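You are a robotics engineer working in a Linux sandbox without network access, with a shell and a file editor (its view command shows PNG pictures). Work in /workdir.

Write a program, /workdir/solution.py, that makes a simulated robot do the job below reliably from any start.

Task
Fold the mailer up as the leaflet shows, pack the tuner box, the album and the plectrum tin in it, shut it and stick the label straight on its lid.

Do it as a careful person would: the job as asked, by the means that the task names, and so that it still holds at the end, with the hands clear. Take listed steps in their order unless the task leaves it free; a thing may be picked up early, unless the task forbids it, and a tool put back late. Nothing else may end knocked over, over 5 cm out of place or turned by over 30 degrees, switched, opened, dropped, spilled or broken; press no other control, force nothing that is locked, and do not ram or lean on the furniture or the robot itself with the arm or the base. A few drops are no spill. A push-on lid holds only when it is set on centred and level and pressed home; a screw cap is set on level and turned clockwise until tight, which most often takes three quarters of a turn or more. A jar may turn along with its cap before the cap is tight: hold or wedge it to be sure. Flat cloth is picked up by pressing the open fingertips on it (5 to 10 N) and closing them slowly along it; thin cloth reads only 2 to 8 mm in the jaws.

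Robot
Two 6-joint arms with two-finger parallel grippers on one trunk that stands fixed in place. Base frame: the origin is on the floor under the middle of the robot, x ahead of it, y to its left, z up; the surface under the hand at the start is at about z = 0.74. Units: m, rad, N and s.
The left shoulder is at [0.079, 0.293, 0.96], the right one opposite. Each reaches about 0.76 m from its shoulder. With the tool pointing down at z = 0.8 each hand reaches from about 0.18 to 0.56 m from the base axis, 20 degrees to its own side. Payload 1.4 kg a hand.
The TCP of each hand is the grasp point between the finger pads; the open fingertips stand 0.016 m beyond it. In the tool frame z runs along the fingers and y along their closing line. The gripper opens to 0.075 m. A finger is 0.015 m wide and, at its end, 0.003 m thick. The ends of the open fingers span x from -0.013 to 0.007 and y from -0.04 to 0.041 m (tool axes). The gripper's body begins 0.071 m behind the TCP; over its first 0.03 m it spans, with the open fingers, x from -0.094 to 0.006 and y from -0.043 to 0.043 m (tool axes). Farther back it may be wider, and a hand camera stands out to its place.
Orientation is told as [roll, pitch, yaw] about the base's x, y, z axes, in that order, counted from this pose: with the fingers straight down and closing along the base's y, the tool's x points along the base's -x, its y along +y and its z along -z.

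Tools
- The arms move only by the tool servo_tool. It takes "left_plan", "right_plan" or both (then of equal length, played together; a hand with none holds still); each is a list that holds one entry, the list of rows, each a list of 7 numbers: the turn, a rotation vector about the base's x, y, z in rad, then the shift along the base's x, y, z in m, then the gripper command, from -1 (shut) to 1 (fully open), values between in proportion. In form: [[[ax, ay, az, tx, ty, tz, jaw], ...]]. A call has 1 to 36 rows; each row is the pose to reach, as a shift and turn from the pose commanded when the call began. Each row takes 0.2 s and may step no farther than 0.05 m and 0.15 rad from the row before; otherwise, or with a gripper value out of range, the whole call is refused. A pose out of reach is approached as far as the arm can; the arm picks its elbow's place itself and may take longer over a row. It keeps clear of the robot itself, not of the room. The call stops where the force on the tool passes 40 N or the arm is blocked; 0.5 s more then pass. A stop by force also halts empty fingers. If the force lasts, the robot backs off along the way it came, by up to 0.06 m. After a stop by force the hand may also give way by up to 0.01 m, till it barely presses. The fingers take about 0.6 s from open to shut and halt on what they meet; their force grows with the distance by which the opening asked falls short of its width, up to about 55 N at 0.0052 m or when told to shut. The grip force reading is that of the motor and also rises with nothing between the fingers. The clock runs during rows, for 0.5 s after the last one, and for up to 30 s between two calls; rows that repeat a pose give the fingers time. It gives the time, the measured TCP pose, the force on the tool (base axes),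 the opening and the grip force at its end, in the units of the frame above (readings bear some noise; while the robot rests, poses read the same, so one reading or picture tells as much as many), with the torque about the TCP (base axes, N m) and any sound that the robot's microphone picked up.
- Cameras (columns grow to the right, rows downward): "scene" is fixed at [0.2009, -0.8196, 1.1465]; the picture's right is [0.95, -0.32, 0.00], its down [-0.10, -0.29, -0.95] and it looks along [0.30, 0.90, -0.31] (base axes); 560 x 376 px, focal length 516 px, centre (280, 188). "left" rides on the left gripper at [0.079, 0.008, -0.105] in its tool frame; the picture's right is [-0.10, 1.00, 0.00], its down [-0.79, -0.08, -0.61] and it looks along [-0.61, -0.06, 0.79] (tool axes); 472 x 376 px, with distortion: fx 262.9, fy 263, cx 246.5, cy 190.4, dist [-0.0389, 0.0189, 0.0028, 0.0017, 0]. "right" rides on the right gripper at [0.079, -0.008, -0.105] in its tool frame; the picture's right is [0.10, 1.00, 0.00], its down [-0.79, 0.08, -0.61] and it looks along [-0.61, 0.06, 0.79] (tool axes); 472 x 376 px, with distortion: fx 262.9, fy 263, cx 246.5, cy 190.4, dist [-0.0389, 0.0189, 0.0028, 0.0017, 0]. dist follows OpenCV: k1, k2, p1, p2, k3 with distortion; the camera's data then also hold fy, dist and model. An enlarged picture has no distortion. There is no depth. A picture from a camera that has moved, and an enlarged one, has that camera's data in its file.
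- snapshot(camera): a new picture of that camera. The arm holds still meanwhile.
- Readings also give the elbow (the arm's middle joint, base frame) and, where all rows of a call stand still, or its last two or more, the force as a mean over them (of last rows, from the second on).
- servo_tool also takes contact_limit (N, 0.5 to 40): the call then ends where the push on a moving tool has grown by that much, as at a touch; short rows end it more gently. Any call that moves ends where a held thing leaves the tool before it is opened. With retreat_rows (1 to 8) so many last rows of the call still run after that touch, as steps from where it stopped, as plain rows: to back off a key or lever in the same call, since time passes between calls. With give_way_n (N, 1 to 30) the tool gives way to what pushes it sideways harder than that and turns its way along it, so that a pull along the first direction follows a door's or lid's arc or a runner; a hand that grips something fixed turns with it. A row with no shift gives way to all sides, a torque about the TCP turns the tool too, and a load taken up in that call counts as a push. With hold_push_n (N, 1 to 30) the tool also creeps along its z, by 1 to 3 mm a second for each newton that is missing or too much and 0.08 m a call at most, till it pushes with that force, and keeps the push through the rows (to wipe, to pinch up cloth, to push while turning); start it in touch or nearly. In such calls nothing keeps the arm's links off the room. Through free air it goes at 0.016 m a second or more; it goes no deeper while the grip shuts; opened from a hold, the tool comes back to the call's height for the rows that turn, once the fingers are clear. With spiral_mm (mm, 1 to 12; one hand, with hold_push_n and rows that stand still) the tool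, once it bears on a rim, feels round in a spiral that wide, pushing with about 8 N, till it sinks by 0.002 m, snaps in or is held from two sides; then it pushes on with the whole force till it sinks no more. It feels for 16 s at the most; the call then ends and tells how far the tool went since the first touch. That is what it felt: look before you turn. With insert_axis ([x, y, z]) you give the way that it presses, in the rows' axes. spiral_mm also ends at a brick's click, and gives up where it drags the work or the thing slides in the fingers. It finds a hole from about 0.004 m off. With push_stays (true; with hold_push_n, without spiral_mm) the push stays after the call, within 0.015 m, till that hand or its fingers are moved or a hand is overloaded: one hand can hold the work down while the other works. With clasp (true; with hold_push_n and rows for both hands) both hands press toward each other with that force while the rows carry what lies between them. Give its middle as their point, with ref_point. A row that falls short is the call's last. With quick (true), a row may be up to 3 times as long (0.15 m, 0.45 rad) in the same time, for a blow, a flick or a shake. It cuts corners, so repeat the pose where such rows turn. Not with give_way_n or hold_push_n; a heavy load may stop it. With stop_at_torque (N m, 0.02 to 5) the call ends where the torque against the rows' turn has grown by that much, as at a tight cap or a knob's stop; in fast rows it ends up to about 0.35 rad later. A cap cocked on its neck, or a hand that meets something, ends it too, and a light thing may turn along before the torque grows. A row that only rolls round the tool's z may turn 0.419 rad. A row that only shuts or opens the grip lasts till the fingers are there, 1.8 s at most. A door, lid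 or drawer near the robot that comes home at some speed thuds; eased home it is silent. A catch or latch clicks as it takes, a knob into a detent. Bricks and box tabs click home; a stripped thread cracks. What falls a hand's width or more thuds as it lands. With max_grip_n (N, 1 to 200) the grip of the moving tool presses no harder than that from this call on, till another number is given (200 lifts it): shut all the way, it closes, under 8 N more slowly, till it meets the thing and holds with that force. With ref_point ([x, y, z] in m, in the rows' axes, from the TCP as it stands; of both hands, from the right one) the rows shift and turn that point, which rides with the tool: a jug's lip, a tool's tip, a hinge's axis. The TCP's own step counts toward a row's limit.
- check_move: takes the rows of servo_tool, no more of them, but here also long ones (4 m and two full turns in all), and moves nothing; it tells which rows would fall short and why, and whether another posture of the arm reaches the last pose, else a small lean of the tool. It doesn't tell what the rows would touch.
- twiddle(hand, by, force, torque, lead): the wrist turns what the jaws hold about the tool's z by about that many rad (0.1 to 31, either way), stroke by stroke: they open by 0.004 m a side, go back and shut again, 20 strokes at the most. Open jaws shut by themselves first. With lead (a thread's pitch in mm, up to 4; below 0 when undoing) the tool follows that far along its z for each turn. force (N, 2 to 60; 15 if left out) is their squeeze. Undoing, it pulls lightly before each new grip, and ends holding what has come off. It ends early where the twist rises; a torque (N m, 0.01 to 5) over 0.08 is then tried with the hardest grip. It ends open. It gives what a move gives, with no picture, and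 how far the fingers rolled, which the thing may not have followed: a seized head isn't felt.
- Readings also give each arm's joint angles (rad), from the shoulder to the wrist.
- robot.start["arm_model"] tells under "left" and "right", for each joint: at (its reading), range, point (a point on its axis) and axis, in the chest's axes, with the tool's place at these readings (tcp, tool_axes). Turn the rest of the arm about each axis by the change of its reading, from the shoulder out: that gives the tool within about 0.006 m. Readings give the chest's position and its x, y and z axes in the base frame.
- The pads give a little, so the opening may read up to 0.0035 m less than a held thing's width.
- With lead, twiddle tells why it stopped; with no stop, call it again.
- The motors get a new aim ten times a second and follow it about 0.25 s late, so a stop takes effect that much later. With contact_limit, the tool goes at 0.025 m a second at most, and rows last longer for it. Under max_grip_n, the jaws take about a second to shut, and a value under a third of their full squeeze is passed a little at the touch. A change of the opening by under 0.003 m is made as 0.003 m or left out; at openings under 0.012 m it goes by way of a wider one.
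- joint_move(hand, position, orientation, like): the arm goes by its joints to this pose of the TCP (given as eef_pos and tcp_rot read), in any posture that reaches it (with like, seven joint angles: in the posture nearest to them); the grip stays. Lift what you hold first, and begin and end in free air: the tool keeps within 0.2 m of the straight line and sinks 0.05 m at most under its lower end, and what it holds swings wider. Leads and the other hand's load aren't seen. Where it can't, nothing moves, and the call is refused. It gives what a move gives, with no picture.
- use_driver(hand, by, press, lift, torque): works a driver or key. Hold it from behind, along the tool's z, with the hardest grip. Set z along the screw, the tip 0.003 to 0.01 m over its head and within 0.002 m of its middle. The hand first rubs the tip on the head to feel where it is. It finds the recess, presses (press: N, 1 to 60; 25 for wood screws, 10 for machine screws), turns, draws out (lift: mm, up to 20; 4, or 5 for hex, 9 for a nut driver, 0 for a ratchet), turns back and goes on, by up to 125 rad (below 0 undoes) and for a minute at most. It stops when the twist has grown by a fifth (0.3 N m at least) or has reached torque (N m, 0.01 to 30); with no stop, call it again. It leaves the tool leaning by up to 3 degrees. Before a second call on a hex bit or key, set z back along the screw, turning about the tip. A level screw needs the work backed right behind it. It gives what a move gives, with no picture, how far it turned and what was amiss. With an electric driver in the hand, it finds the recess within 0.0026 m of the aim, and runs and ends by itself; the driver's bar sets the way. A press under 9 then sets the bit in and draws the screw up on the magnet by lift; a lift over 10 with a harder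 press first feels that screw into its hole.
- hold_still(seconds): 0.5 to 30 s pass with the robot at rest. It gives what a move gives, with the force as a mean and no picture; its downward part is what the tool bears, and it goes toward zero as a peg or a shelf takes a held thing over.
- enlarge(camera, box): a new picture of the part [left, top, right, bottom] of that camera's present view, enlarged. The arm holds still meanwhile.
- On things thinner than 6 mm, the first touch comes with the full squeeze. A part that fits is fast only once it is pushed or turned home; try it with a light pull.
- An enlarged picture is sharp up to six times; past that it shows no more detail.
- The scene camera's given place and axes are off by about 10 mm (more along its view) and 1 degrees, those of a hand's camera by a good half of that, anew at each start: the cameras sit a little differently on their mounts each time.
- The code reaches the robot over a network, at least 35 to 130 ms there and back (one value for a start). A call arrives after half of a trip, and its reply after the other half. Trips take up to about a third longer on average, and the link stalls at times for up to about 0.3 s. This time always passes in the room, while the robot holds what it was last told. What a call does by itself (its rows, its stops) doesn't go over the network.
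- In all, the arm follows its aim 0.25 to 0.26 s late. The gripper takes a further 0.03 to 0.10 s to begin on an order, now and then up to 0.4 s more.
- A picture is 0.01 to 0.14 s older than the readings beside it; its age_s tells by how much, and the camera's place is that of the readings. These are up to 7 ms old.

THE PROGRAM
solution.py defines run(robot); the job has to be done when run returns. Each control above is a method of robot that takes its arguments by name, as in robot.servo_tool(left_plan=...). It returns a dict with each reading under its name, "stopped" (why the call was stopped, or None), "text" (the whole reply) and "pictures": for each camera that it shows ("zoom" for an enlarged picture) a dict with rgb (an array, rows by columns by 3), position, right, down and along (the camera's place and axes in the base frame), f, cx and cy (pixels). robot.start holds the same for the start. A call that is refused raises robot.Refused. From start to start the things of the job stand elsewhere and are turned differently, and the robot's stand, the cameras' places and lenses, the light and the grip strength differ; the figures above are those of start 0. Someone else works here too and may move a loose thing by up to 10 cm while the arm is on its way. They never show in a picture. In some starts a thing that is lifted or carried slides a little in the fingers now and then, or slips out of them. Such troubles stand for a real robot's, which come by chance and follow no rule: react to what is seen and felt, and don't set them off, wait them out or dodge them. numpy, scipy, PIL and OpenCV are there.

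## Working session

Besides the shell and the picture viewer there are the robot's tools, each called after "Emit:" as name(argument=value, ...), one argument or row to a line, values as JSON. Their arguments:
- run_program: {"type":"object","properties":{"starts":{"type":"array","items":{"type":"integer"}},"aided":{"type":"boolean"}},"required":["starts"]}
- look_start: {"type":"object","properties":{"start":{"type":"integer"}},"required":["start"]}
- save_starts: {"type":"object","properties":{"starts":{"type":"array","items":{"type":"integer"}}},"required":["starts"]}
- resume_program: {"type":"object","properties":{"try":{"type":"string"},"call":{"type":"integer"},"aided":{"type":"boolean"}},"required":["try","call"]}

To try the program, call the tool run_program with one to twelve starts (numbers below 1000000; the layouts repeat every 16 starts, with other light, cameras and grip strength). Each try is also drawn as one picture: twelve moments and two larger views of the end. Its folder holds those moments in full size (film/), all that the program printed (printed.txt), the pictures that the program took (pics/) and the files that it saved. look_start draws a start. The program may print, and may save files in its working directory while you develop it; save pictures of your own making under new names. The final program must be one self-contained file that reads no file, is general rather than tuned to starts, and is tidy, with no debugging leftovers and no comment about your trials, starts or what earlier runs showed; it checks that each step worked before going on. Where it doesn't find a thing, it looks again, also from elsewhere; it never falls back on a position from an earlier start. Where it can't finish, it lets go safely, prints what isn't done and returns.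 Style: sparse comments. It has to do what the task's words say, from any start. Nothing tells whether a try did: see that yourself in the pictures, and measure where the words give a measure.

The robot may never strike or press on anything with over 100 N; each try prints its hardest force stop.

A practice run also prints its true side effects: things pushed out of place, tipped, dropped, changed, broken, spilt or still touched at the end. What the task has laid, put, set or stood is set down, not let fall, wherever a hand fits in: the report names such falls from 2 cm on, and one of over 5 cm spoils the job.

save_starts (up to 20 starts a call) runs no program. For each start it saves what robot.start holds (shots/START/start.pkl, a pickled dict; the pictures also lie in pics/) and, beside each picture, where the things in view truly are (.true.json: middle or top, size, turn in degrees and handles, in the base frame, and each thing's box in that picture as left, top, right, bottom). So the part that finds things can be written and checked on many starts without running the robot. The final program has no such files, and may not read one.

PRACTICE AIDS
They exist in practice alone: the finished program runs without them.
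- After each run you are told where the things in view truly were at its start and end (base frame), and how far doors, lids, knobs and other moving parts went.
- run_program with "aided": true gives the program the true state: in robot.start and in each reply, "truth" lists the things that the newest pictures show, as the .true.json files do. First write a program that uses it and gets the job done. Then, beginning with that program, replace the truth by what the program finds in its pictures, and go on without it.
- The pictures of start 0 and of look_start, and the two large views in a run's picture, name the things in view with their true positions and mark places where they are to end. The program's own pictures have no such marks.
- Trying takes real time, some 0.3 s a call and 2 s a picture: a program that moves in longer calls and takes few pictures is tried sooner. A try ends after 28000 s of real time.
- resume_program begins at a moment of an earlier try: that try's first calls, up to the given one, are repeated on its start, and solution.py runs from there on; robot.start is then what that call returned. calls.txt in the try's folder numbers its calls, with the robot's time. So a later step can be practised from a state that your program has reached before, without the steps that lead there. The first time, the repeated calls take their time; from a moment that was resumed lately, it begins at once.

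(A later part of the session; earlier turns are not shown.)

```bash
cd /workdir; cat src/world.py src/hands.py
```

```text
class Failed(Exception):
    """A step could not be done."""


STAND = np.array(slab(-0.12, 0.15, -0.42, 0.42, 0.835) + slab(-0.12, 0.15, -0.42, 0.42, 0.895))


class World(Body):
    """The robot with its cameras and what it knows of the mailer."""

    def __init__(self, robot):
        super().__init__(robot)
        self.M = None  # the mailer's floor on the table
        self.angles = dict.fromkeys(PANELS, 0.0)
        self.scene_fix = np.zeros(6)
        self.lenses = {c: self.view_of(c, pic) for c, pic in robot.start["pictures"].items()}

    def picture(self, camera, box=None):
        r = self.robot.snapshot(camera=camera) if box is None else self.robot.enlarge(camera=camera, box=box)
        return self.view_of(camera, next(iter(r["pictures"].values())))

    def view_of(self, camera, pic):
        view = View(pic)
        view.arm = self.arms.get(camera)
        view.nominal = view.T
        if view.arm:
            view.on_hand, view.width = inv(view.arm.reported) @ view.T, view.arm.width
            view.q = view.arm.q - view.arm.zero
        self.place_view(view)
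        return view

    def place_view(self, view):
        arm = view.arm
        view.T = arm.chain.fk(view.q + arm.zero) @ nudge(view.on_hand, arm.mount) if arm else nudge(view.nominal, self.scene_fix)
        view.blocked[:] = 0
        for a in self.arms.values():
            hand, links = a.solids()
            block(view, hand[:-2] if a is arm else hand + links, 5)
        if not arm:
            block(view, [STAND])

    def zoom(self, camera, points, margin=0.02):
        """An enlarged picture that takes in these points; None if the camera faces elsewhere."""
        full, arm = self.lenses[camera], self.arms.get(camera)
        Q = app(inv(arm.at @ nudge(full.on_hand, arm.mount) if arm else nudge(full.nominal, self.scene_fix)), np.array(points))
        px = full.project(Q)
        shown = (Q[:, 2] > 0.03) & np.all((px > 0) & (px < full.size), 1)
        if shown.mean() < 0.25:
            return None
        px = px[shown]
        half = np.ptp(px, axis=0) / 2 + margin / Q[shown, 2].mean() * full.f[0]
        half = min(max(np.max(half / full.size), 0.085), 0.5) * full.size
        mid = np.clip((px.max(0) + px.min(0)) / 2, half, full.size - half)
        return self.picture(camera, None if half[0] > 0.45 * full.size[0] else [int(v) for v in (*(mid - half), *(mid + half))])

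    def views(self, points, margin=0.03):
        return [v for v in (self.zoom(c, points, margin) for c in self.lenses) if v]

    def look(self, step=0.008, **ranges):
        """Brings the mailer's place and angles up to date; ranges are those of the hinges that may have moved."""
        reach = [self.corners(**{n: r[k] * D for n, r in ranges.items()}) for k in (0, 1)]
        fit = Fit(self.views(np.vstack(reach + [self.corners()])), self.M, self.angles).run(ranges, step)
        if fit.share < 0.5:
            wide = Fit([self.picture(c) for c in self.lenses], self.M, self.angles)
            wide.search_round()
            fit = max(fit, wide.run(ranges), key=lambda f: f.share)
        self.M, self.angles = fit.M, fit.angles
        return fit

    def corners(self, **angles):
        return np.vstack([app(T, P) for T, P in zip(frames(self.M, {**self.angles, **angles}), OUTLINES)])

    def calibrate(self, sights):
        """Joint zero errors of both arms and the blank's place, from hand pictures of the flat blank."""
        M0 = self.M

        def unpack(x):
            return nudge(M0, [x[0], x[1], x[2], 0, 0, x[3]]), {self.left: x[4:10], self.right: x[10:16]}

        weights = []
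        for view, C, cov in sights:
            tip = app(inv(C) @ inv(view.on_hand), [0, 0, -0.1])
            G = np.block([[np.eye(3), np.cross(np.eye(3), tip)], [np.zeros((3, 3)), np.eye(3)]])
            noise = G @ np.diag([0.0008] * 3 + [0.003] * 3) ** 2 @ G.T
            weights.append(np.linalg.cholesky(np.linalg.inv(cov + noise)).T)
        scale = np.r_[0.05, 0.05, 0.001, 0.2, [0.025] * 12, [0.004] * 6]

        def mount(arm, x):
            turned = x[16:19] if arm is self.left else x[19:22]
            m = arm.mount + np.r_[0, 0, 0, turned]
            m[:3] -= np.cross(turned, [0, 0, 0.13])
            return m

        def res(x):
            M, zero = unpack(x)
            e = []
            for (view, C, _), W in zip(sights, weights):
                T = view.arm.chain.fk(view.q + zero[view.arm]) @ nudge(view.on_hand, mount(view.arm, x))
                E = inv(C) @ inv(T) @ M
                e.append(W @ np.r_[E[:3, 3], logr(E[:3, :3])])
            return np.r_[np.concatenate(e), x / scale]
        r = least_squares(res, np.zeros(22), loss="soft_l1", x_scale=scale)
        self.M, zero = unpack(r.x)
        return zero, {a: mount(a, r.x) for a in zero}, np.median(np.abs(r.fun[:-22]))

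    def survey(self):
        """Finds the blank and calibrates the arms and cameras on it."""
        L, R = self.left, self.right
        self.move({a: Way(self.home(a), 0.075) for a in (L, R)})
        sights, views = [], {L: [], R: []}
        for a in (R, L):
            self.move({a: Way(tool([-0.25, -0.25 * a.side, -1], [-1, 0.35 * a.side, 0], [0.35, 0.04 * a.side, 0.93]))})
            views[a].append(self.picture(a.name))
            view = views[a][0]
            a.mount = fit_mount(views[a])
            self.place_view(view)
            C, cov, share = fit_view(view, inv(view.T) @ find_blank(view), {})
            if share > 0.4:
                sights.append((view, C, cov))
            self.move({a: Way(self.home(a))})
        if not sights:
            raise Failed("the blank was not found")
        M = sights[0][0].T @ sights[0][1]
        self.M = pose(rv(Z * np.arctan2(M[1, 0], M[0, 0])), [*M[:2, 3], TABLE])
        for a in (R, L):
            s = a.side
            for z, x, p in (([0.1, -0.2, -1], [-1, 0.1, 0], [0.03, 0.10, 0.10]), ([0.3, -0.3, -1], [-0.1, 1, 0], [0.0, -0.03, 0.10]),
                            ([0.5, -0.6, -1], [0.4, 1, 0], [0.1, 0.02, 0.13]), ([0, -0.7, -1], [-1, 0.2, 0], [0.06, 0.03, 0.10]),
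                            ([-0.1, 0.1, -1], [-0.5, -1, 0], [0.0, 0.16, 0.11])):
                flip = [1, s, 1]
                place = app(self.M, np.multiply(p, flip))
                place[:2] = max(place[0], 0.33), s * max(s * place[1], -0.05)
                T = tool(np.multiply(z, flip), np.multiply(x, flip), place)
                if a.chain.ik(T, margin=0.08)[1] > 1e-3:
                    continue
                self.move({a: Way(T)})
                view = self.picture(a.name)
                views[a].append(view)
                C, cov, share = fit_view(view, inv(view.T) @ self.M, {})
                if share < 0.5:
                    C, cov, share = fit_view(view, inv(view.T) @ find_blank(view), {})
                if share > 0.45:
                    sights.append((view, C, cov))
            self.move({a: Way(self.home(a))})
            a.mount = fit_mount(views[a])
        self.sights = sights
        zero, mount, self.misfit = self.calibrate(sights)
        for a in (L, R):
            a.zero, a.mount = zero[a], mount[a]
            a.read(self.reply)
            a.rest()
        self.calibrate_scene()
        self.shares = len(sights)

    def calibrate_scene(self):
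        view = self.zoom("scene", self.corners(), 0.04)
        best = (0, None)
        for C0 in (inv(view.T) @ self.M, inv(view.T) @ find_blank(view)):
            C, _, share = fit_view(view, C0, {}, sigma=(0.03, 0.03))
            best = max(best, (share, C), key=lambda b: b[0])
        self.scene_share = best[0]
        if best[0] > 0.3:
            E = inv(view.nominal) @ self.M @ inv(best[1])
            self.scene_fix = np.r_[E[:3, 3], logr(E[:3, :3])]

    def home(self, a):
        return tool([0, 0, -1], [-1, 0.3 * a.side, 0], [0.33, 0.27 * a.side, 0.95])


PARK = np.array([17, -24, 92, 82, 76, -86]) * D  # high to the side, with the camera on the work
HOLD = 20.0  # N with which a hand holds the mailer down


def ramp(x, xs, ys):
    return float(np.interp(x, xs, ys))


class Hands(World):
    """Planned moves among the things on the table."""

    def __init__(self, robot):
        super().__init__(robot)
        self.fixed = NOTHING  # points of the label feeder
        self.items, self.label = {}, None

    def other(self, arm):
        return self.right if arm is self.left else self.left

    def spot(self, u, v, z=0.0):
        return app(self.M, [u, v, z])

    def way(self, u, v, z=0.0):
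        return self.M[:3, :3] @ unit([u, v, z])

    def frame(self, name, **angles):
        return self.M @ panel_poses({**self.angles, **angles})[name]

    def things(self, skip=(), **angles):
        poses = panel_poses({**self.angles, **angles})
        card = [app(self.M @ poses[n], P) for n, P in PANEL_POINTS.items() if n not in skip]
        P = np.vstack(card + [self.fixed] + [item.points() for n, item in self.items.items() if n not in skip])
        return P[P[:, 2] > TABLE + 0.005]

    def occupied(self, arm):
        """The points that an arm's motors are told to take up."""
        return arm_points(arm, motor_angles(arm, arm.q_goal[None], arm.push)[0], arm.opening)

    def travel(self, arm, q, opening=None, room=0.025):
        """Goes to a posture through free air."""
        opening = arm.opening if opening is None else opening
        for _ in range(3):
            if self.resync(arm): log('  resync', arm.name)
            Q, least = route(arm, arm.q_goal, q, max(opening, arm.opening, arm.width), self.things(), self.occupied(self.other(arm)), room)
            log('   travel', arm.name, len(Q), round(least, 3))
            done = self.move({arm: [Way(arm.chain.fk(p), opening, NO_PUSH, 0.035) for p in between(Q, 2)[1:]]})
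            if done and gap(arm.at, arm.goal)[0] < 0.017:
                return
        raise Failed("the way was blocked")

    def park(self, *arms):
        for a in arms:
            self.travel(a, PARK)

    def watch(self, arm, point, way, distance):
        """Points a hand's camera at a place, along that way."""
        camera = nudge(self.lenses[arm.name].on_hand, arm.mount)
        ray = camera[:3, :3] @ unit([0, -0.25, 1])
        aim = Aim(point, camera[:3, 3] + distance * ray, [(ray, unit(way), 6)], 0.075, things=self.things(),
                  other=self.occupied(self.other(arm)), firm=0.1, room=0.04, touch=False)
        self.travel(arm, self.plan(arm, [[aim]], 1).Q[0], 0.075)

    def land(self, arm, T):
        """Comes down from just above T until the tips rest on what lies there."""
        self.move({arm: Way(shift(T, 0.009 * Z), speed=0.005)})
        self.settle(arm)
        self.move({arm: Way(shift(T, -0.004 * Z), speed=0.003)})
        arm.rest()

    def lift_off(self, arm, T):
        self.move({arm: Way(push=NO_PUSH)})
        arm.rest()
        self.move({arm: Way(T, speed=0.02)})

    def plan_hold(self, arm, spots, things, other, brace=NO_PUSH):
        """Where and how a hand can press the mailer down, clear of the other hand's work."""
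        choices, lean = [], self.way(0.15, -0.5 * arm.side, -1)
        for p in spots:
            down = Aim(self.spot(*p, THICK), leans=[(Z, lean, 2)], push=brace - HOLD * Z, things=things, other=other)
            above = Aim(down.at + 0.03 * Z - 0.02 * lean, leans=down.leans, things=self.things(), touch=False, room=0.01)
            choices.append([above, down])
        return self.plan(arm, choices, 8)

    def hold(self, plan):
        arm = plan.arm
        self.travel(arm, plan.Q[0], 0.0)
        self.land(arm, plan.poses[1])
        self.move({arm: Way(push=-HOLD * Z)})

    def work(self, arm, ways, **options):
        """Moves one hand; if the other holds the mailer down, it leans against the push."""
        holder = self.other(arm)
        if holder.push[2] > -5:
            return self.move({arm: ways}, **options)
        push, brace = arm.push, []
        for w in ways:
            push = push if w.push is None else np.asarray(w.push, float)
            brace.append(Way(push=holder.push * Z - 0.75 * push * [1, 1, 0]))
        return self.move({arm: ways, holder: brace}, **options)

    def sight(self, arm):
        """Where this hand's camera sees the mailer."""
        view = self.picture(arm.name)
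        fit = Fit([view], self.M, self.angles)
        fit.refine((14, 9, 5, 3, 3), {n: 4 * D for n, a in self.angles.items() if a > 0.3}, 0.015)
        near = app(inv(self.M), arm.at[:3, 3]) * [1, 1, 0]
        seen = shift(fit.M, app(view.T @ fit.camera(0) @ fit.M, near) - app(fit.M, near))
        log('   sight', arm.name, round(fit.share, 2), ((app(seen, near) - app(self.M, near)) * 1000).round(1))
        if fit.share < 0.3:
            return self.M
        self.M = fit.M
        return seen

    def approach(self, plan):
        """Goes to a plan's first posture and gives its poses, moved to where this hand sees the mailer."""
        arm = plan.arm
        self.travel(arm, plan.Q[0], plan.aims[0].opening)
        self.settle(arm, tol=0.002, tries=2)
        moved = self.sight(arm) @ inv(plan.M)
        plan.poses, plan.M = [moved @ T for T in plan.poses], moved @ plan.M
        return plan.poses

    def plan(self, arm, choices, smooth):
        plan = Plan(arm, choices, smooth=smooth)
        plan.M = self.M
        return plan

    def follow(self, plan, keys, speed=0.008, loaded=True, **options):
        ways = [Way(plan.poses[k], plan.aims[k].opening, plan.aims[k].push * loaded, speed) for k in keys]
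        return self.work(plan.arm, ways, **options)
```

```bash
cd /workdir; cat src/job.py
```

```text
class Job(Table):
    def open_off(self, arm, opening=0.03, back=0.06):
        self.move({arm: Way(opening=opening, push=NO_PUSH)}, hold=2)
        self.move({arm: Way(shift(arm.goal, -back * arm.goal[:3, 2]))})

    def let_up(self, hold):
        self.lift_off(hold.arm, hold.poses[0])

    def slide(self, arms, goal):
        """Slides the mailer over the table with the hands that pinch it."""
        self.move({a: Way(goal @ inv(self.M) @ a.goal, speed=0.012) for a in arms})
        self.M = goal

    def raise_front(self):
        L, R = self.left, self.right
        prise = self.prise_plan(R, "front", (-0.129, -0.06), (-1, 0), 30)
        swept = np.vstack([prise.swept(), self.front_plan(R, 12).swept(slice(0, 11))])
        hold = self.plan_hold(L, [(0.03, 0.02), (0.03, 0.05)], self.things(front=90 * D), swept, self.way(-1, 0) * 5); log(prise.cost, hold.cost)
        for _ in range(3):
            self.take_edge(prise)
            self.hold(hold)
            self.work(R, [Way(push=self.way(1, 0) * 9 - HOLD * Z)]); mshow(self, R, 'push')
            self.move({R: Way()}, hold=2, max_grip_n=17); mshow(self, R, 'tight')
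            for w in self.roll_edge(prise): self.work(R, [w]); mshow(self, R, 'roll')
            held = R.width > 0.052
            self.work(R, [Way(push=-HOLD * Z)])
            self.leave_edge(R); tshow(self)
            if held:
                break
            self.let_up(hold)
        self.look(0, front=(0, 30))
        plan = self.front_plan(R, max(self.angles["front"] / D, 3), self.occupied(L)); log(np.round(plan.costs))
        poses = self.approach(plan)
        self.land(R, poses[1])
        T = shift(poses[2], self.way(1, 0) * 0.002)
        T[2, 3] = R.at[2, 3] - 0.002
        self.move({R: Way(T, speed=0.004)})
        self.follow(plan, range(2, 11), 0.006)
        self.move({R: Way()}, hold=3); mshow(self, R, 'grasp')
        self.let_up(hold)
        self.park(L)
        self.follow(plan, range(11, 16), 0.005); tshow(self)
        self.robot.hold_still(seconds=20)
        self.follow(plan, (14, 13, 12, 11))
        self.move({R: Way(opening=0.03, push=NO_PUSH)}, hold=2)
        self.angles['front'] = 87 * D
        self.look(front=(60, 100), fear_l=(-24, 9), fear_r=(-24, 9))
        self.move({R: Way(opening=0.0)}, hold=3)

    def raise_back(self):
        L, R = self.left, self.right
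        self.slide([R], self.station); self.look()
        plan = self.back_plan(L); log(np.round(plan.costs))
        swing = np.vstack([self.things(back=a * D) for a in (10, 45, 70, 90, 104)])
        hold = self.plan_hold(R, [(-0.01, 0.0), (-0.02, -0.015)], swing, plan.swept(slice(0, 12)), self.way(1, 0) * 2); log(hold.cost, hold.choice)
        poses = self.approach(plan)
        self.land(L, poses[1])
        down = R.goal
        self.move({R: Way(turn(self.way(1, 0), down[:3, 3], 1.5 * D) @ turn(self.way(0, 1), self.spot(0.316, 0), 7 * D) @ down, speed=0.01)})
        T = poses[2].copy()
        T[2, 3] = L.at[2, 3] - 0.001
        self.move({L: Way(T, speed=0.005)}); zoom(self, (0.08, 0.05, 0.03), 0.5)
        self.move({R: Way(down, speed=0.01)})
        self.open_off(R, 0.02)
        self.hold(hold)
        before = self.M
        self.look(back=(0, 18), wing_l=(0, 30)); save(self, 'under')
        plan.poses = [self.M @ inv(before) @ T for T in plan.poses]
        self.swing_back(plan, hold)

    def swing_back(self, plan, hold):
        L, R = self.left, self.right
        self.follow(plan, range(3, 10)); self.angles['back'] = 100 * D; self.look(back=(80, 120), lid=(-9, 24), wing_l=(-9, 30))
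        self.follow(plan, [10])
        self.move({L: Way()}, hold=3)
        self.follow(plan, (11, 12)); mshow(self, L, 'wing')
        self.let_up(hold)
        self.park(R)
        self.follow(plan, range(13, 17)); mshow(self, L, 'over'); self.angles['back'] = 145 * D; self.look(back=(126, 165), lid=(-18, 24))
        self.robot.hold_still(seconds=30); tshow(self)
        self.follow(plan, (15, 14, 13, 12, 17), 0.01, False)
        self.open_off(L, 0.06, 0.07)
        self.park(L)
        self.angles.update(radians(back=87, lid=0, wing_l=0))
        self.look(0.016, back=(51, 105), lid=(-15, 24), wing_l=(-24, 24), bear_l=(-24, 9), bear_r=(-24, 9))

    def fold_front_ears(self):
        arms = self.left, self.right
        plans = {a: self.front_ear_plan(a) for a in arms}; log(*[np.round(p.costs) for p in plans.values()])
        for a in arms:
            self.approach(plans[a])
            self.follow(plans[a], [1])
        self.move({a: Way(plans[a].poses[2], 0.0) for a in arms}, hold=3)
        for a in arms:
            self.follow(plans[a], range(3, 10))
            self.robot.hold_still(seconds=4); tshow(self)
            self.follow(plans[a], (8, 7, 6))
        self.angles.update(radians(fear_l=92, fear_r=92))
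        self.look()
        self.slide(arms, self.station)
        self.move({a: Way(opening=0.02) for a in arms}, hold=2)
        self.move({a: Way(shift(a.goal, -0.05 * a.goal[:3, 2])) for a in arms})
        self.park(*arms)
        self.look(fear_l=(60, 110), fear_r=(60, 110), front=(66, 96))

    def hold_beside(self, plan):
        k = plan.arm.side
        hold = self.plan_hold(self.other(plan.arm), [(0.0, -k * 0.03), (0.0, -k * 0.05), (0.01, -k * 0.065)], self.things(), plan.swept(), self.way(0, k))
        log(np.round(plan.costs), hold.cost, hold.choice)
        self.approach(plan)
        self.hold(hold)
        return hold

    def fold_back_ear(self, arm):
        plan = self.back_ear_plan(arm)
        hold, n = self.hold_beside(plan), len(plan.Q)
        self.follow(plan, range(1, n))
        self.robot.hold_still(seconds=4); tshow(self)
        self.follow(plan, range(n - 2, n - 8, -1), loaded=False)
        self.move({arm: Way(shift(arm.goal, -0.06 * arm.goal[:3, 2]))})
        self.angles['bear_' + NAME[arm.side]] = 90 * D
        self.let_up(hold)
        self.park(hold.arm, arm)
        self.look(back=(51, 99), **{'bear_' + NAME[arm.side]: (60, 120)})

    def stand_back(self, arm):
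        plan = self.upright_plan(arm); log(np.round(plan.costs))
        self.approach(plan)
        self.follow(plan, (1, 2))
        self.move({arm: Way()}, hold=3)
        self.follow(plan, (3, 4)); zoom(self, (0, 0, 0.05), 0.5)
        self.follow(plan, (5, 6))
        self.angles["back"] = 86 * D
        self.park(arm)
        self.look(back=(60, 99), lid=(-15, 24))

    def steady(self, holder, *plans):
        """Takes the front wall, clear of the other hand's plans."""
        steady = self.steady_plan(holder, np.vstack([p.swept() for p in plans])); log(*[np.round(p.costs) for p in plans], np.round(steady.costs), steady.choice)
        self.approach(steady)
        self.follow(steady, (1, 2))
        self.move({holder: Way()}, hold=3)
        self.follow(steady, [3], loaded=False); mshow(self, holder, 'steady')
        self.angles["front"] = 90 * D

    def fold_side(self, arm):
        holder, k, n = self.other(arm), arm.side, NAME[arm.side]
        plan = self.side_plan(arm)
        self.steady(holder, plan)
        poses, down = self.approach(plan), holder.goal
        tip = turn(self.way(k, 0), self.spot(0, -k * 0.108), 4.5 * D) @ turn(self.way(0, 1), self.spot(0.0665, 0), 4 * D)
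        self.follow(plan, [1])
        self.move({holder: Way(tip @ down, speed=0.004)})
        self.follow(plan, [2], 0.005)
        self.move({holder: [Way(down, speed=0.004), Way(push=-STEADY * Z)], arm: Way(poses[3], push=plan.aims[3].push, speed=0.004)})
        steps(self, plan, [[4, 5, 6, 7, 8], [9, 10, 11, 12], [13, 14], [15, 16], [17, 18], [19, 20, 21]], 'side', speed=0.005)
        self.clicks = 0
        for stroke in range(6):
            self.follow(plan, [22], 0.005, max_grip_n=200)
            self.move({arm: Way()}, hold=4); mshow(self, arm, 'crimp')
            self.move({arm: Way()}, hold=2, max_grip_n=14 + 2 * stroke)
            self.move({arm: [Way(push=-(13 + 2 * stroke) * Z), Way(poses[23], speed=0.002)]}); mshow(self, arm, 'stroke')
            self.move({arm: Way(push=NO_PUSH)})
            arm.rest()
            self.move({arm: Way(opening=0.016)}, hold=1, max_grip_n=200)
            if self.clicks and stroke:
                break
            self.move({arm: Way(poses[22])})
        self.open_off(arm, 0.03)
        self.open_off(holder, 0.03)
        self.park(holder, arm)
        self.angles.update(radians(**{"outer_" + n: 90, "top_" + n: 84, "inner_" + n: 96}))
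        self.look()

    def fold_tuck(self, plan):
        arm = plan.arm
        self.approach(plan)
        self.follow(plan, (1, 2))
        self.move({arm: Way()}, hold=3); mshow(self, arm, 'tuck')
        steps(self, plan, [[3, 4], [5, 6], [7, 8]], 'tuck'); zoom(self, (0.03, 0, 0.14), 0.5)
        self.robot.hold_still(seconds=5)
        self.follow(plan, (7, 6, 5))
        steps(self, plan, [9, 10], 'tuck')
        self.angles["tuck"] = 66 * D
        self.park(arm)
        self.look(tuck=(36, 99), lid=(-24, 15))

    def fold_wing(self, arm):
        plan, wing = self.wing_plan(arm), "wing_" + NAME[arm.side]
        self.approach(plan)
        steps(self, plan, [[1, 2], [3, 4], [5, 6], [7], [8, 9], [10], [11]], 'wing', speed=0.006); zoom(self, (0.03, 0, 0.14), 0.5)
        steps(self, plan, [12], 'wing')
        self.robot.hold_still(seconds=3); tshow(self)
        steps(self, plan, [13], 'wing')
        self.angles[wing] = 95 * D
        self.park(arm)
        self.look(lid=(-24, 24), **{wing: (60, 129)})

    def close_lid(self):
        pairs = []
        for arm in (self.left, self.right):
            stop = self.stop_plan(self.other(arm))
            plan = self.close_plan(arm, stop.swept(slice(1, 2)))
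            pairs.append((plan, self.stop_plan(stop.arm, plan.swept()))); log(np.round(plan.costs), np.round(pairs[-1][1].costs))
        plan, stop = min(pairs, key=lambda p: p[0].cost + p[1].cost)
        arm = plan.arm
        self.land(stop.arm, self.approach(stop)[1])
        self.move({stop.arm: Way(push=-10 * Z)}); mshow(self, stop.arm, 'stop')
        self.approach(plan)
        for keys in ([1, 2], [3], [4], [5], [6], [7], [8], [9], [10], [11, 12], [13]):
            self.move({arm: [Way(plan.poses[k], plan.aims[k].opening, plan.aims[k].push, 0.005) for k in keys]}); mshow(self, arm, keys)
            if keys[0] in (6, 7, 8, 9, 10, 13): zoom(self, (0, 0, 0.1), 0.4)
        self.lift_off(arm, shift(arm.goal, 0.06 * Z))
        self.angles.update(radians(lid=90, tuck=90))
        self.park(arm)
        self.let_up(stop)
        self.park(stop.arm)
        self.look(lid=(12, 96), tuck=(60, 99))

    def press(self, arm, spots, force):
        """Presses on the lid with the shut fingertips."""
        lean = self.way(0.1, -0.3 * arm.side, -1)
        for u, v in spots:
            down = Aim(self.spot(u, v, 0.066), leans=[(Z, lean, 4)], push=-force * Z, things=self.things(["lid", "tuck"]), other=self.occupied(self.other(arm)))
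            plan = self.plan(arm, [[Aim(down.at + 0.04 * Z, leans=down.leans), down]], 8)
            self.travel(arm, plan.Q[0], 0.0)
            self.move({arm: Way(plan.poses[1], speed=0.004)}); mshow(self, arm, 'on')
            for f in np.arange(6, force + 1, 6): self.move({arm: Way(push=-f * Z)}, hold=1); mshow(self, arm, f)
            self.lift_off(arm, plan.poses[0]); mshow(self, arm, 'off')
```

```bash
cd /workdir; cat src/table.py src/things.py
```

```text
STATION = np.array([0.365, 0.008, -4 * D])  # where the mailer suits both arms best
GRIP = 25.0  # N on the things to be packed
DRAG = 10.0  # N with which each hand presses on the blank to slide it


def placed(x):
    return pose(rv(Z * x[2]), [x[0], x[1], TABLE])


class Table(Folds):
    """Finding the things on the table and moving them about."""

    def overview(self):
        """Finds the things to be packed and the label, and maps the free table."""
        self.edge = self.corners()[:, 0].min() - 0.01
        views = []
        for arm in (self.left, self.right):
            for point, way, distance in (([0.68, 0.06 * arm.side], [0.7, -0.25 * arm.side, -1], 0.4), ([0.44, 0.31 * arm.side], [0.25, 0, -1], 0.4)):
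                self.watch(arm, [*point, TABLE], way, distance)
                views.append(self.picture(arm.name))
        views.append(self.picture("scene"))
        for name in ITEMS:
            self.seek_item(name, views)
        self.seek_label(views)
        self.bare = bare_table(views) | covered([item.corners() for item in self.items.values()], 0.015) | covered(flat_outlines(self.M), 0.009)
        self.bare &= ~covered([self.fixed], 0.012)

    def search(self, find, views, spots):
        """What find makes of these pictures, or else of new ones taken of these spots."""
        found = find(views) if views else None
        for spot in spots:
            if found is not None:
                break
            arm = self.left if spot[1] > -0.03 else self.right
            self.watch(arm, [*spot[:2], TABLE], [0.3, 0, -1], 0.33)
            found = find([self.picture(arm.name), self.picture("scene")])
        return found

    def seek_item(self, name, views=()):
        last = [self.items.pop(name).T[:2, 3]] if name in self.items else []
        spots = last + [(0.33, 0.25), (0.55, 0.2), (0.45, 0.45), (0.35, 0.0), (0.45, -0.3)]
        item = self.search(lambda v: find_item(v, name, GRID[..., 0] > self.edge), views, spots)
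        if item is None:
            raise Failed("the %s was not found" % name)
        self.items[name] = item

    def seek_label(self, views=()):
        last = [] if self.label is None else [self.label[:2, 3]]
        self.label = self.search(find_label, views, last + [(0.5, -0.25), (0.5, -0.42), (0.5, 0.3)])
        if self.label is None:
            raise Failed("the label was not found")
        feeder = Block(self.label @ pose(np.eye(3), [0.026, 0, -FEEDER[2]]), FEEDER)
        self.fixed = np.vstack([feeder.points(), Block(self.label, [*LABEL, 0.001]).points()])

    def best_station(self, edge):
        """The handiest place for the flat blank that is clear of the feeder and the leaflet and behind that edge."""
        room = cv2.distanceTransform((self.bare | (GRID[..., 0] < 0.35)).astype(np.uint8), cv2.DIST_L2, 5) * CELL
        rim = RIM_AT[RIM_CUT]

        def cost(x):
            P = app(placed(x), rim)
            near = np.maximum(0.02 - room[tuple((cells(P) // 16)[:, ::-1].T)], 0)
            return np.sum(((x - STATION) / [0.015, 0.025, 7 * D]) ** 2) + np.sum((near / 0.012) ** 2) + (max(edge - P[:, 0].min(), 0) / 0.004) ** 2
        return placed(min((STATION + np.subtract(k, (7, 4, 4)) * [0.007, 0.01, 3 * D] for k in np.ndindex(16, 9, 9)), key=cost))

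    def clear_way(self, stations):
        """Sets aside what lies where the blank and the hands are to go."""
        outlines = [P for M in stations for t in (0, 0.33, 0.67, 1) for P in flat_outlines(blend(self.M, M, t))[::1 if t else 99]]
        needed = covered(outlines, 0.02) | covered([P for M in stations for P in flat_outlines(M)], 0.05)
        for name in sorted(ITEMS, key=lambda n: -self.items[n].T[1, 3]):
            if (covered([self.items[name].corners()]) & needed).any():
                self.set_aside(name, *self.fetch(name))

    def grip_plan(self, arm, name):
        item, choices = self.items[name], []
        things, opening = self.things([name]), min(item.size[1] + 0.026, 0.075)
        reach = item.T[:3, 3] - arm.chain.point[0]
        for s in (-1, 1):
            along, across = s * item.T[:3, 0], s * item.T[:3, 1]
            leans = [(Y, -across, 9), (Y, 0.0, 15), (Z, -Z * np.cos(0.33) - along * np.sin(0.33), 6)]
            offset = -np.sign(along @ reach) * ramp(np.linalg.norm(reach[:2]), (0.5, 0.6), (0, item.size[0] / 2 - 0.018))
            down = Aim(item.T[:3, 3] + offset * along + 0.002 * Z, leans=leans, opening=opening, things=things, other=self.occupied(self.other(arm)))
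            choices.append([Aim(down.at + 0.05 * Z, leans=leans, opening=opening, things=things), down])
        return self.plan(arm, choices, 10)

    def fetch(self, name):
        """Takes an item across its width; gives the arm and the item's pose in the hand."""
        for _ in range(5):
            item = self.items[name]
            arm = self.left if item.T[1, 3] > -0.1 else self.right
            plan = self.grip_plan(arm, name); log(name, np.round(plan.costs), plan.choice)
            self.travel(arm, plan.Q[0], plan.aims[0].opening)
            self.settle(arm, tol=0.002, tries=2)
            view = self.picture(arm.name)
            seen = find_item([view], name, covered([item.corners()], 0.04))
            if seen is None:
                self.seek_item(name)
                continue
            self.items[name], error = seen, seen.T[:3, 3] - item.T[:3, 3]
            twist = (yaw_of(seen.T) - yaw_of(item.T) + np.pi / 2) % np.pi - np.pi / 2; log('   seen', (error * 1000).round(1), round(twist / D))
            if np.linalg.norm(error) > 0.015 or abs(twist) > 0.2:
                continue
            above, down = [shift(turn(Z, item.T[:3, 3], twist) @ T, error) for T in plan.poses]
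            self.move({arm: Way(above)})
            self.land(arm, down)
            self.move({arm: Way(shift(arm.goal, 0.002 * Z))})
            self.move({arm: Way(opening=0.0)}, hold=6, max_grip_n=GRIP); mshow(self, arm, 'grip')
            if abs(arm.width - item.size[1]) < 0.007:
                across = unit(arm.at[:3, 1] * [-1, -1, 0])
                middle = seen.T[:3, 3] + across * (across @ (arm.at[:3, 3] - seen.T[:3, 3]))
                del self.items[name]
                return arm, inv(arm.at) @ pose(np.c_[np.cross(across, Z), across, Z], middle)
            self.move({arm: [Way(opening=0.075), Way(), Way(), Way(above)]}, max_grip_n=200)
            self.seek_item(name)
        raise Failed("the %s could not be picked up" % name)

    def put_plan(self, arm, held, width, places, firm):
        """Ways to set a held thing down at one of these places, each reached by a row of offsets."""
        choices, things = [], self.things()
        for T, offsets in places:
            leans = [(held[:3, 0], T[:3, 0], firm), (held[:3, 2], Z, 40)]
            choices.append([Aim(T[:3, 3] + d, held[:3, 3], leans, width + 0.012, things=things, other=self.occupied(self.other(arm)))
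                            for d in (*offsets, 0)])
        return self.plan(arm, choices, 2)

    def put(self, name, held, plan, lift):
        """Carries an item along a plan and sets it down; False if it slipped out on the way."""
        arm, width = plan.arm, ITEMS[name][1]
        self.move({arm: Way(shift(arm.goal, lift * Z), speed=0.015)})
        self.travel(arm, plan.Q[0], 0.0, 0.035)
        if arm.width > width - 0.008:
            self.move({arm: [Way(T, speed=0.02) for T in plan.poses[:-1]]})
        if arm.width < width - 0.008:
            self.move({arm: Way(opening=0.05)}, max_grip_n=200)
            return False
        self.move({arm: Way(shift(plan.poses[-1], 0.012 * Z), speed=0.012)})
        self.land(arm, plan.poses[-1]); mshow(self, arm, 'put')
        self.items[name] = Block(plan.poses[-1] @ held, ITEMS[name])
        self.move({arm: Way(opening=width + 0.012)}, hold=2, max_grip_n=200)
        self.move({arm: Way(plan.poses[-2], speed=0.015)})
        return True

    def set_aside(self, name, arm, held):
        here = (arm.at @ held)[:3, 3]
        taken = covered([item.corners() for item in self.items.values()] + flat_outlines(self.M) + flat_outlines(placed(STATION)), 0.075)
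        free = cv2.erode((self.bare & (GRID[..., 0] > self.edge)).astype(np.uint8), np.ones((31, 31), np.uint8)).astype(bool) & ~taken
        reach = np.linalg.norm(GRID - arm.chain.point[0][:2], axis=-1)
        cost = np.linalg.norm(GRID - here[:2], axis=-1) + 3 * np.abs(reach - np.clip(reach, 0.26, 0.45)) + 3 * np.maximum(0.39 - arm.side * GRID[..., 1], 0) + ~free
        spot = np.r_[GRID[np.unravel_index(cost.argmin(), cost.shape)], TABLE]
        inward = yaw_of(np.c_[arm.chain.point[0] - spot])
        plan = self.put_plan(arm, held, ITEMS[name][1], [(placed([*spot[:2], inward]), [0.04 * Z])], 2); log('aside', spot, np.round(plan.costs))
        if not self.put(name, held, plan, 0.04):
            self.seek_item(name)

    def drag_to(self, goal):
        """Slides the flat blank with the fingertips of both hands."""
        arms = self.left, self.right
        for _ in range(5):
            distance, angle = gap(self.M, goal)
            if distance < 0.011 and angle < 3.5 * D:
                return
            plans = {}
            for a in arms:
                leans, points = [(Z, unit([0.1, -0.25 * a.side, -1]), 2)], [app(blend(self.M, goal, t), [0.01, 0.135 * a.side, THICK]) for t in (0, 0.5, 1)]
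                aims = [Aim(p, leans=leans, push=-DRAG * Z, things=self.things()) for p in points]
                plans[a] = self.plan(a, [[Aim(points[0] + 0.03 * Z, leans=leans, things=self.things())] + aims], 4)
            for a in arms:
                self.travel(a, plans[a].Q[0], 0.0)
                self.land(a, plans[a].poses[1])
            pull = {a: 0.3 * DRAG * unit(p.aims[3].at - p.aims[1].at) * min(1, np.linalg.norm(p.aims[3].at - p.aims[1].at) / 0.01) for a, p in plans.items()}
            self.move({a: [Way(push=-DRAG * Z), Way(push=pull[a] - DRAG * Z), *[Way(T, speed=0.006) for T in p.poses[2:]], Way(push=-DRAG * Z)] for a, p in plans.items()})
            for a in arms: mshow(self, a, 'dragged')
            self.move({a: Way(push=NO_PUSH) for a in arms})
            self.move({a: Way(shift(a.goal, 0.05 * Z)) for a in arms})
            self.M = goal
            self.park(*arms)
            self.look(0.024)
        raise Failed("the blank could not be slid into place")

    def pack(self, name, v, level):
        """Lays an item in the mailer at v, on what lies there up to that level."""
        for _ in range(4):
            arm, held = self.fetch(name)
            T = self.M @ pose(rv(Z * arm.side * np.pi / 2), [-0.002, v, THICK + level])
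            over = (0.085 - level) * Z
            plan = self.put_plan(arm, held, ITEMS[name][1], [(T, [over + self.way(0, 1) * (0.2 * arm.side - v), over])], 25); log('pack', np.round(plan.costs))
            if max(plan.costs) > 15:
                self.set_aside(name, arm, held)
            elif self.put(name, held, plan, 0.04):
                return
            else:
                self.seek_item(name)
        raise Failed("the %s is not packed" % name)


LABEL = np.array([0.114, 0.076])
NIP = 0.012  # how much of the label's length is between the fingers


def hull_points(view, P):
    """Of these points, those on the rim of their picture, with their pixels and outward normals."""
    px = view.project(app(inv(view.T), P))
    hull = cv2.convexHull(px.astype(np.float32))[:, 0]
    t = np.roll(hull, -1, 0) - hull
    n = np.c_[t[:, 1], -t[:, 0]] / (np.linalg.norm(t, axis=1)[:, None] + 1e-9)
    depth = px @ n.T - np.sum(n * hull, 1)
    i = np.flatnonzero((depth.max(1) > -0.7) & view.free(px))
    return i, px[i], n[depth[i].argmax(1)]


def fit_rim(views, tones, model, sigma, reaches=(20, 12, 7, 4, 3)):
    """The x for which the points model(x) fill what is bright in each view's tone, and the share of rim found."""
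    sigma = np.array(sigma, float)
    x = np.zeros(len(sigma))
    for reach in reaches:
        found, count = [], 10
        for v, tone in zip(views, tones):
            i, px, normal = hull_points(v, model(x))
            seen, ok = find_steps(v, px, normal, reach, tone)
            found.append((v, i[ok], seen[ok], normal[ok]))
            count += len(i)

        def res(x):
            P = model(x)
            return np.concatenate([np.sum((v.project(app(inv(v.T), P[i])) - seen) * n, 1) for v, i, seen, n in found] + [2 * x / sigma])
        r = least_squares(res, x, loss="cauchy", f_scale=max(reach / 4, 1), x_scale=sigma, max_nfev=15)
        x = r.x
    return x, np.sum(np.abs(r.fun[:-len(x)]) < 1.3) / count


def rectangle(a, b, step=0.003):
    return panel_rim(np.array([(-a, -b), (a, -b), (a, b), (-a, b)]) / 2, step)


def panel_rim(outline, step):
    return np.array([a + (b - a) * t for a, b in zip(outline, np.roll(outline, -1, 0))
                     for t in np.linspace(0, 1, int(np.linalg.norm(b - a) / step) + 1, endpoint=False)])


def bent(s, slopes):
    """Reach and drop at lengths s beyond the fingers, for the slopes of the label's three thirds."""
    knots = np.maximum(np.arange(4) * LABEL[0] / 3 - NIP, 0)
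    return np.array([np.interp(s, knots, np.r_[0, np.cumsum(f(slopes) * np.diff(knots))]) for f in (np.cos, np.sin)])


def hanging(sag):
    """The held label's rim in the frame of its root: x along it, z out of its face."""
    P = rectangle(*LABEL) + [LABEL[0] / 2 - NIP, 0]
    reach, drop = bent(P[:, 0], [0, 0.8 * sag, sag])
    return np.c_[reach + np.minimum(P[:, 0], 0), P[:, 1], -drop][(P[:, 0] > 0) | (np.abs(P[:, 1]) > 0.02)]


class Block:
    """A box-shaped thing; T is the middle of its underside."""

    def __init__(self, T, size):
        self.T, self.size = T, np.array(size)

    def corners(self):
        a, b, h = self.size / [2, 2, 1]
        return app(self.T, slab(-a, a, -b, b, 0) + slab(-a, a, -b, b, h))

    def points(self):
        return surface(self.corners(), 0.015)


ITEMS = {"tuner box": (0.07, 0.048, 0.018), "album": (0.085, 0.04, 0.016), "plectrum tin": (0.06, 0.045, 0.016)}
FEEDER = (0.118, 0.12, 0.075)
CELL = 0.003
GRID = np.stack(np.meshgrid(np.arange(0.1, 0.9, CELL), np.arange(-0.66, 0.66, CELL), indexing="ij"), -1)


def colour(view, name):
    """1 where a picture has this thing's colour, with its print closed over."""
    r, g, b = np.moveaxis(view.im, 2, 0)
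    mask = {"tuner box": lambda: (g > 1.03 * r + 2) & (g > 1.1 * b + 2),
            "album": lambda: (b > 0.98 * r + 2) & (b > 0.97 * g) & (b > 0.98 * r + 0.1 * g + 4),
            "plectrum tin": lambda: (r - 2 * g + b > 0.16 * r + 3) & (r > 1.2 * b + 10),
            "label": lambda: (b > 0.68 * g) & (b > 0.62 * r) & (b > 0.55 * np.percentile(g, 90))}[name]()
    size = max(3, int(0.008 * view.f[0] / max(view.T[2, 3] - TABLE, 0.2))) | 1
    return cv2.morphologyEx(mask.astype(np.float32), cv2.MORPH_CLOSE, np.ones((size, size)))


def from_above(view, image, height):
    """An image laid out on the plane at that height over the table, and which cells the camera sees."""
    Q = app(inv(view.T), np.dstack([GRID, np.full(GRID.shape[:2], TABLE + height)]))
    px = view.project(Q)
    return view.sample(image, px), view.free(px) & (Q[..., 2] > 0.05) & (np.linalg.norm(Q[..., :2], axis=-1) < 1.3 * Q[..., 2])


def cells(P):
    return np.round((P[:, :2] - GRID[0, 0])[:, ::-1] / CELL * 16).astype(np.int32)


def match(layers, yaws):
    """The best place and turn for rectangles (size, offset, weight) laid on maps, and its score."""
    n, best = int(0.13 / CELL), (-np.inf, None)
    for yaw in yaws:
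        R, score = rv(Z * yaw * D), 0
        for votes, (a, b), offset, weight in layers:
            shape = np.zeros((2 * n + 1,) * 2, np.float32)
            corners = (rectangle(a, b, 1) + [offset, 0]) @ R[:2, :2].T
            cv2.fillPoly(shape, [cells(corners + GRID[n, n])], 1, shift=4)
            score = score + cv2.filter2D(votes.astype(np.float32), -1, shape * weight / shape.sum(), borderType=cv2.BORDER_CONSTANT)
        k = np.unravel_index(score.argmax(), score.shape)
        best = max(best, (score[k], pose(R, [*GRID[k], TABLE])), key=lambda b: b[0])
    return best


def merged(views, images, height):
    """The mean of several images on one plane, the nearer cameras counting more."""
    total, weight = 0, 1e-3
    for v, image in zip(views, images):
        flat, seen = from_above(v, image, height)
        w = seen * (0.3 / np.linalg.norm(GRID - v.T[:2, 3], axis=-1).clip(0.2)) ** 2
        total, weight = total + w * flat, weight + w
    return total / weight


def find_item(views, name, where, level=0.0):
    """An item within the cells `where`; None if the pictures don't show it."""
    a, b, h = ITEMS[name]
    tones = [colour(v, name) for v in views]
    votes = merged(views, tones, level + 0.7 * h) * where
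    score, T = match([(votes, (a, b), 0, 2.2), (votes, (a + 0.03, b + 0.03), 0, -2.2)], range(0, 180, 15))
    T[2, 3] += level
    edges = np.vstack([np.c_[rectangle(a, b), np.full(len(rectangle(a, b)), z)] for z in (0, h)])
    x, share = fit_rim(views, [100 * cv2.GaussianBlur(t, (0, 0), 1) for t in tones], lambda x: app(on_table(T, x), edges), (0.01, 0.01, 0.4))
    log('   item', name, round(score, 2), round(share, 2))
    return Block(on_table(T, x), ITEMS[name]) if score > 0.55 else None


def find_label(views):
    """The label's pose on the feeder, x leading away from its free end; None if the pictures don't show it."""
    tones = [colour(v, "label") for v in views]
    white = merged(views, tones, FEEDER[2]) * (GRID[..., 0] > 0.33)
    dark = merged(views, [((v.im[..., 0] < 1.25 * v.im[..., 2] + 6) & (t == 0)).astype(np.float32) for v, t in zip(views, tones)], FEEDER[2])
    score, T = match([(white, LABEL, 0, 1), (dark, FEEDER[:2], 0.026, 2), (dark, LABEL, 0, -1)], range(-60, 61, 6))
    T[2, 3] += FEEDER[2]
    rim = np.c_[rectangle(*LABEL), np.zeros(len(rectangle(*LABEL)))]
    x, share = fit_rim(views, [v.im[..., 2] for v in views], lambda x: app(shift(on_table(T, x), x[3] * Z), rim), (0.01, 0.01, 0.2, 0.002), (12, 7, 4, 3))
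    log('   label', round(score, 2), round(share, 2))
    return shift(on_table(T, x), x[3] * Z) if score > 1.1 else None


def bare_table(views):
    """The cells in which some camera sees the table or the card on it."""
    bare = np.zeros(GRID.shape[:2], bool)
    for v in views:
        card, table = card_mask(v)
        flat, seen = from_above(v, (card | table).astype(np.float32), 0.0)
        bare |= seen & (flat > 0.5)
    return cv2.medianBlur(bare.astype(np.uint8), 5) > 0


def covered(outlines, margin=0.0):
    """The cells within a margin of these convex outlines."""
    mask = np.ones(GRID.shape[:2], np.uint8)
    for P in outlines:
        cv2.fillConvexPoly(mask, cv2.convexHull(cells(P)), 0, shift=4)
    return cv2.distanceTransform(mask, cv2.DIST_L2, 5) * CELL <= margin


def flat_outlines(M):
    return [app(M, P) for P in OUTLINES]


def yaw_of(T):
    return np.arctan2(T[1, 0], T[0, 0])
```

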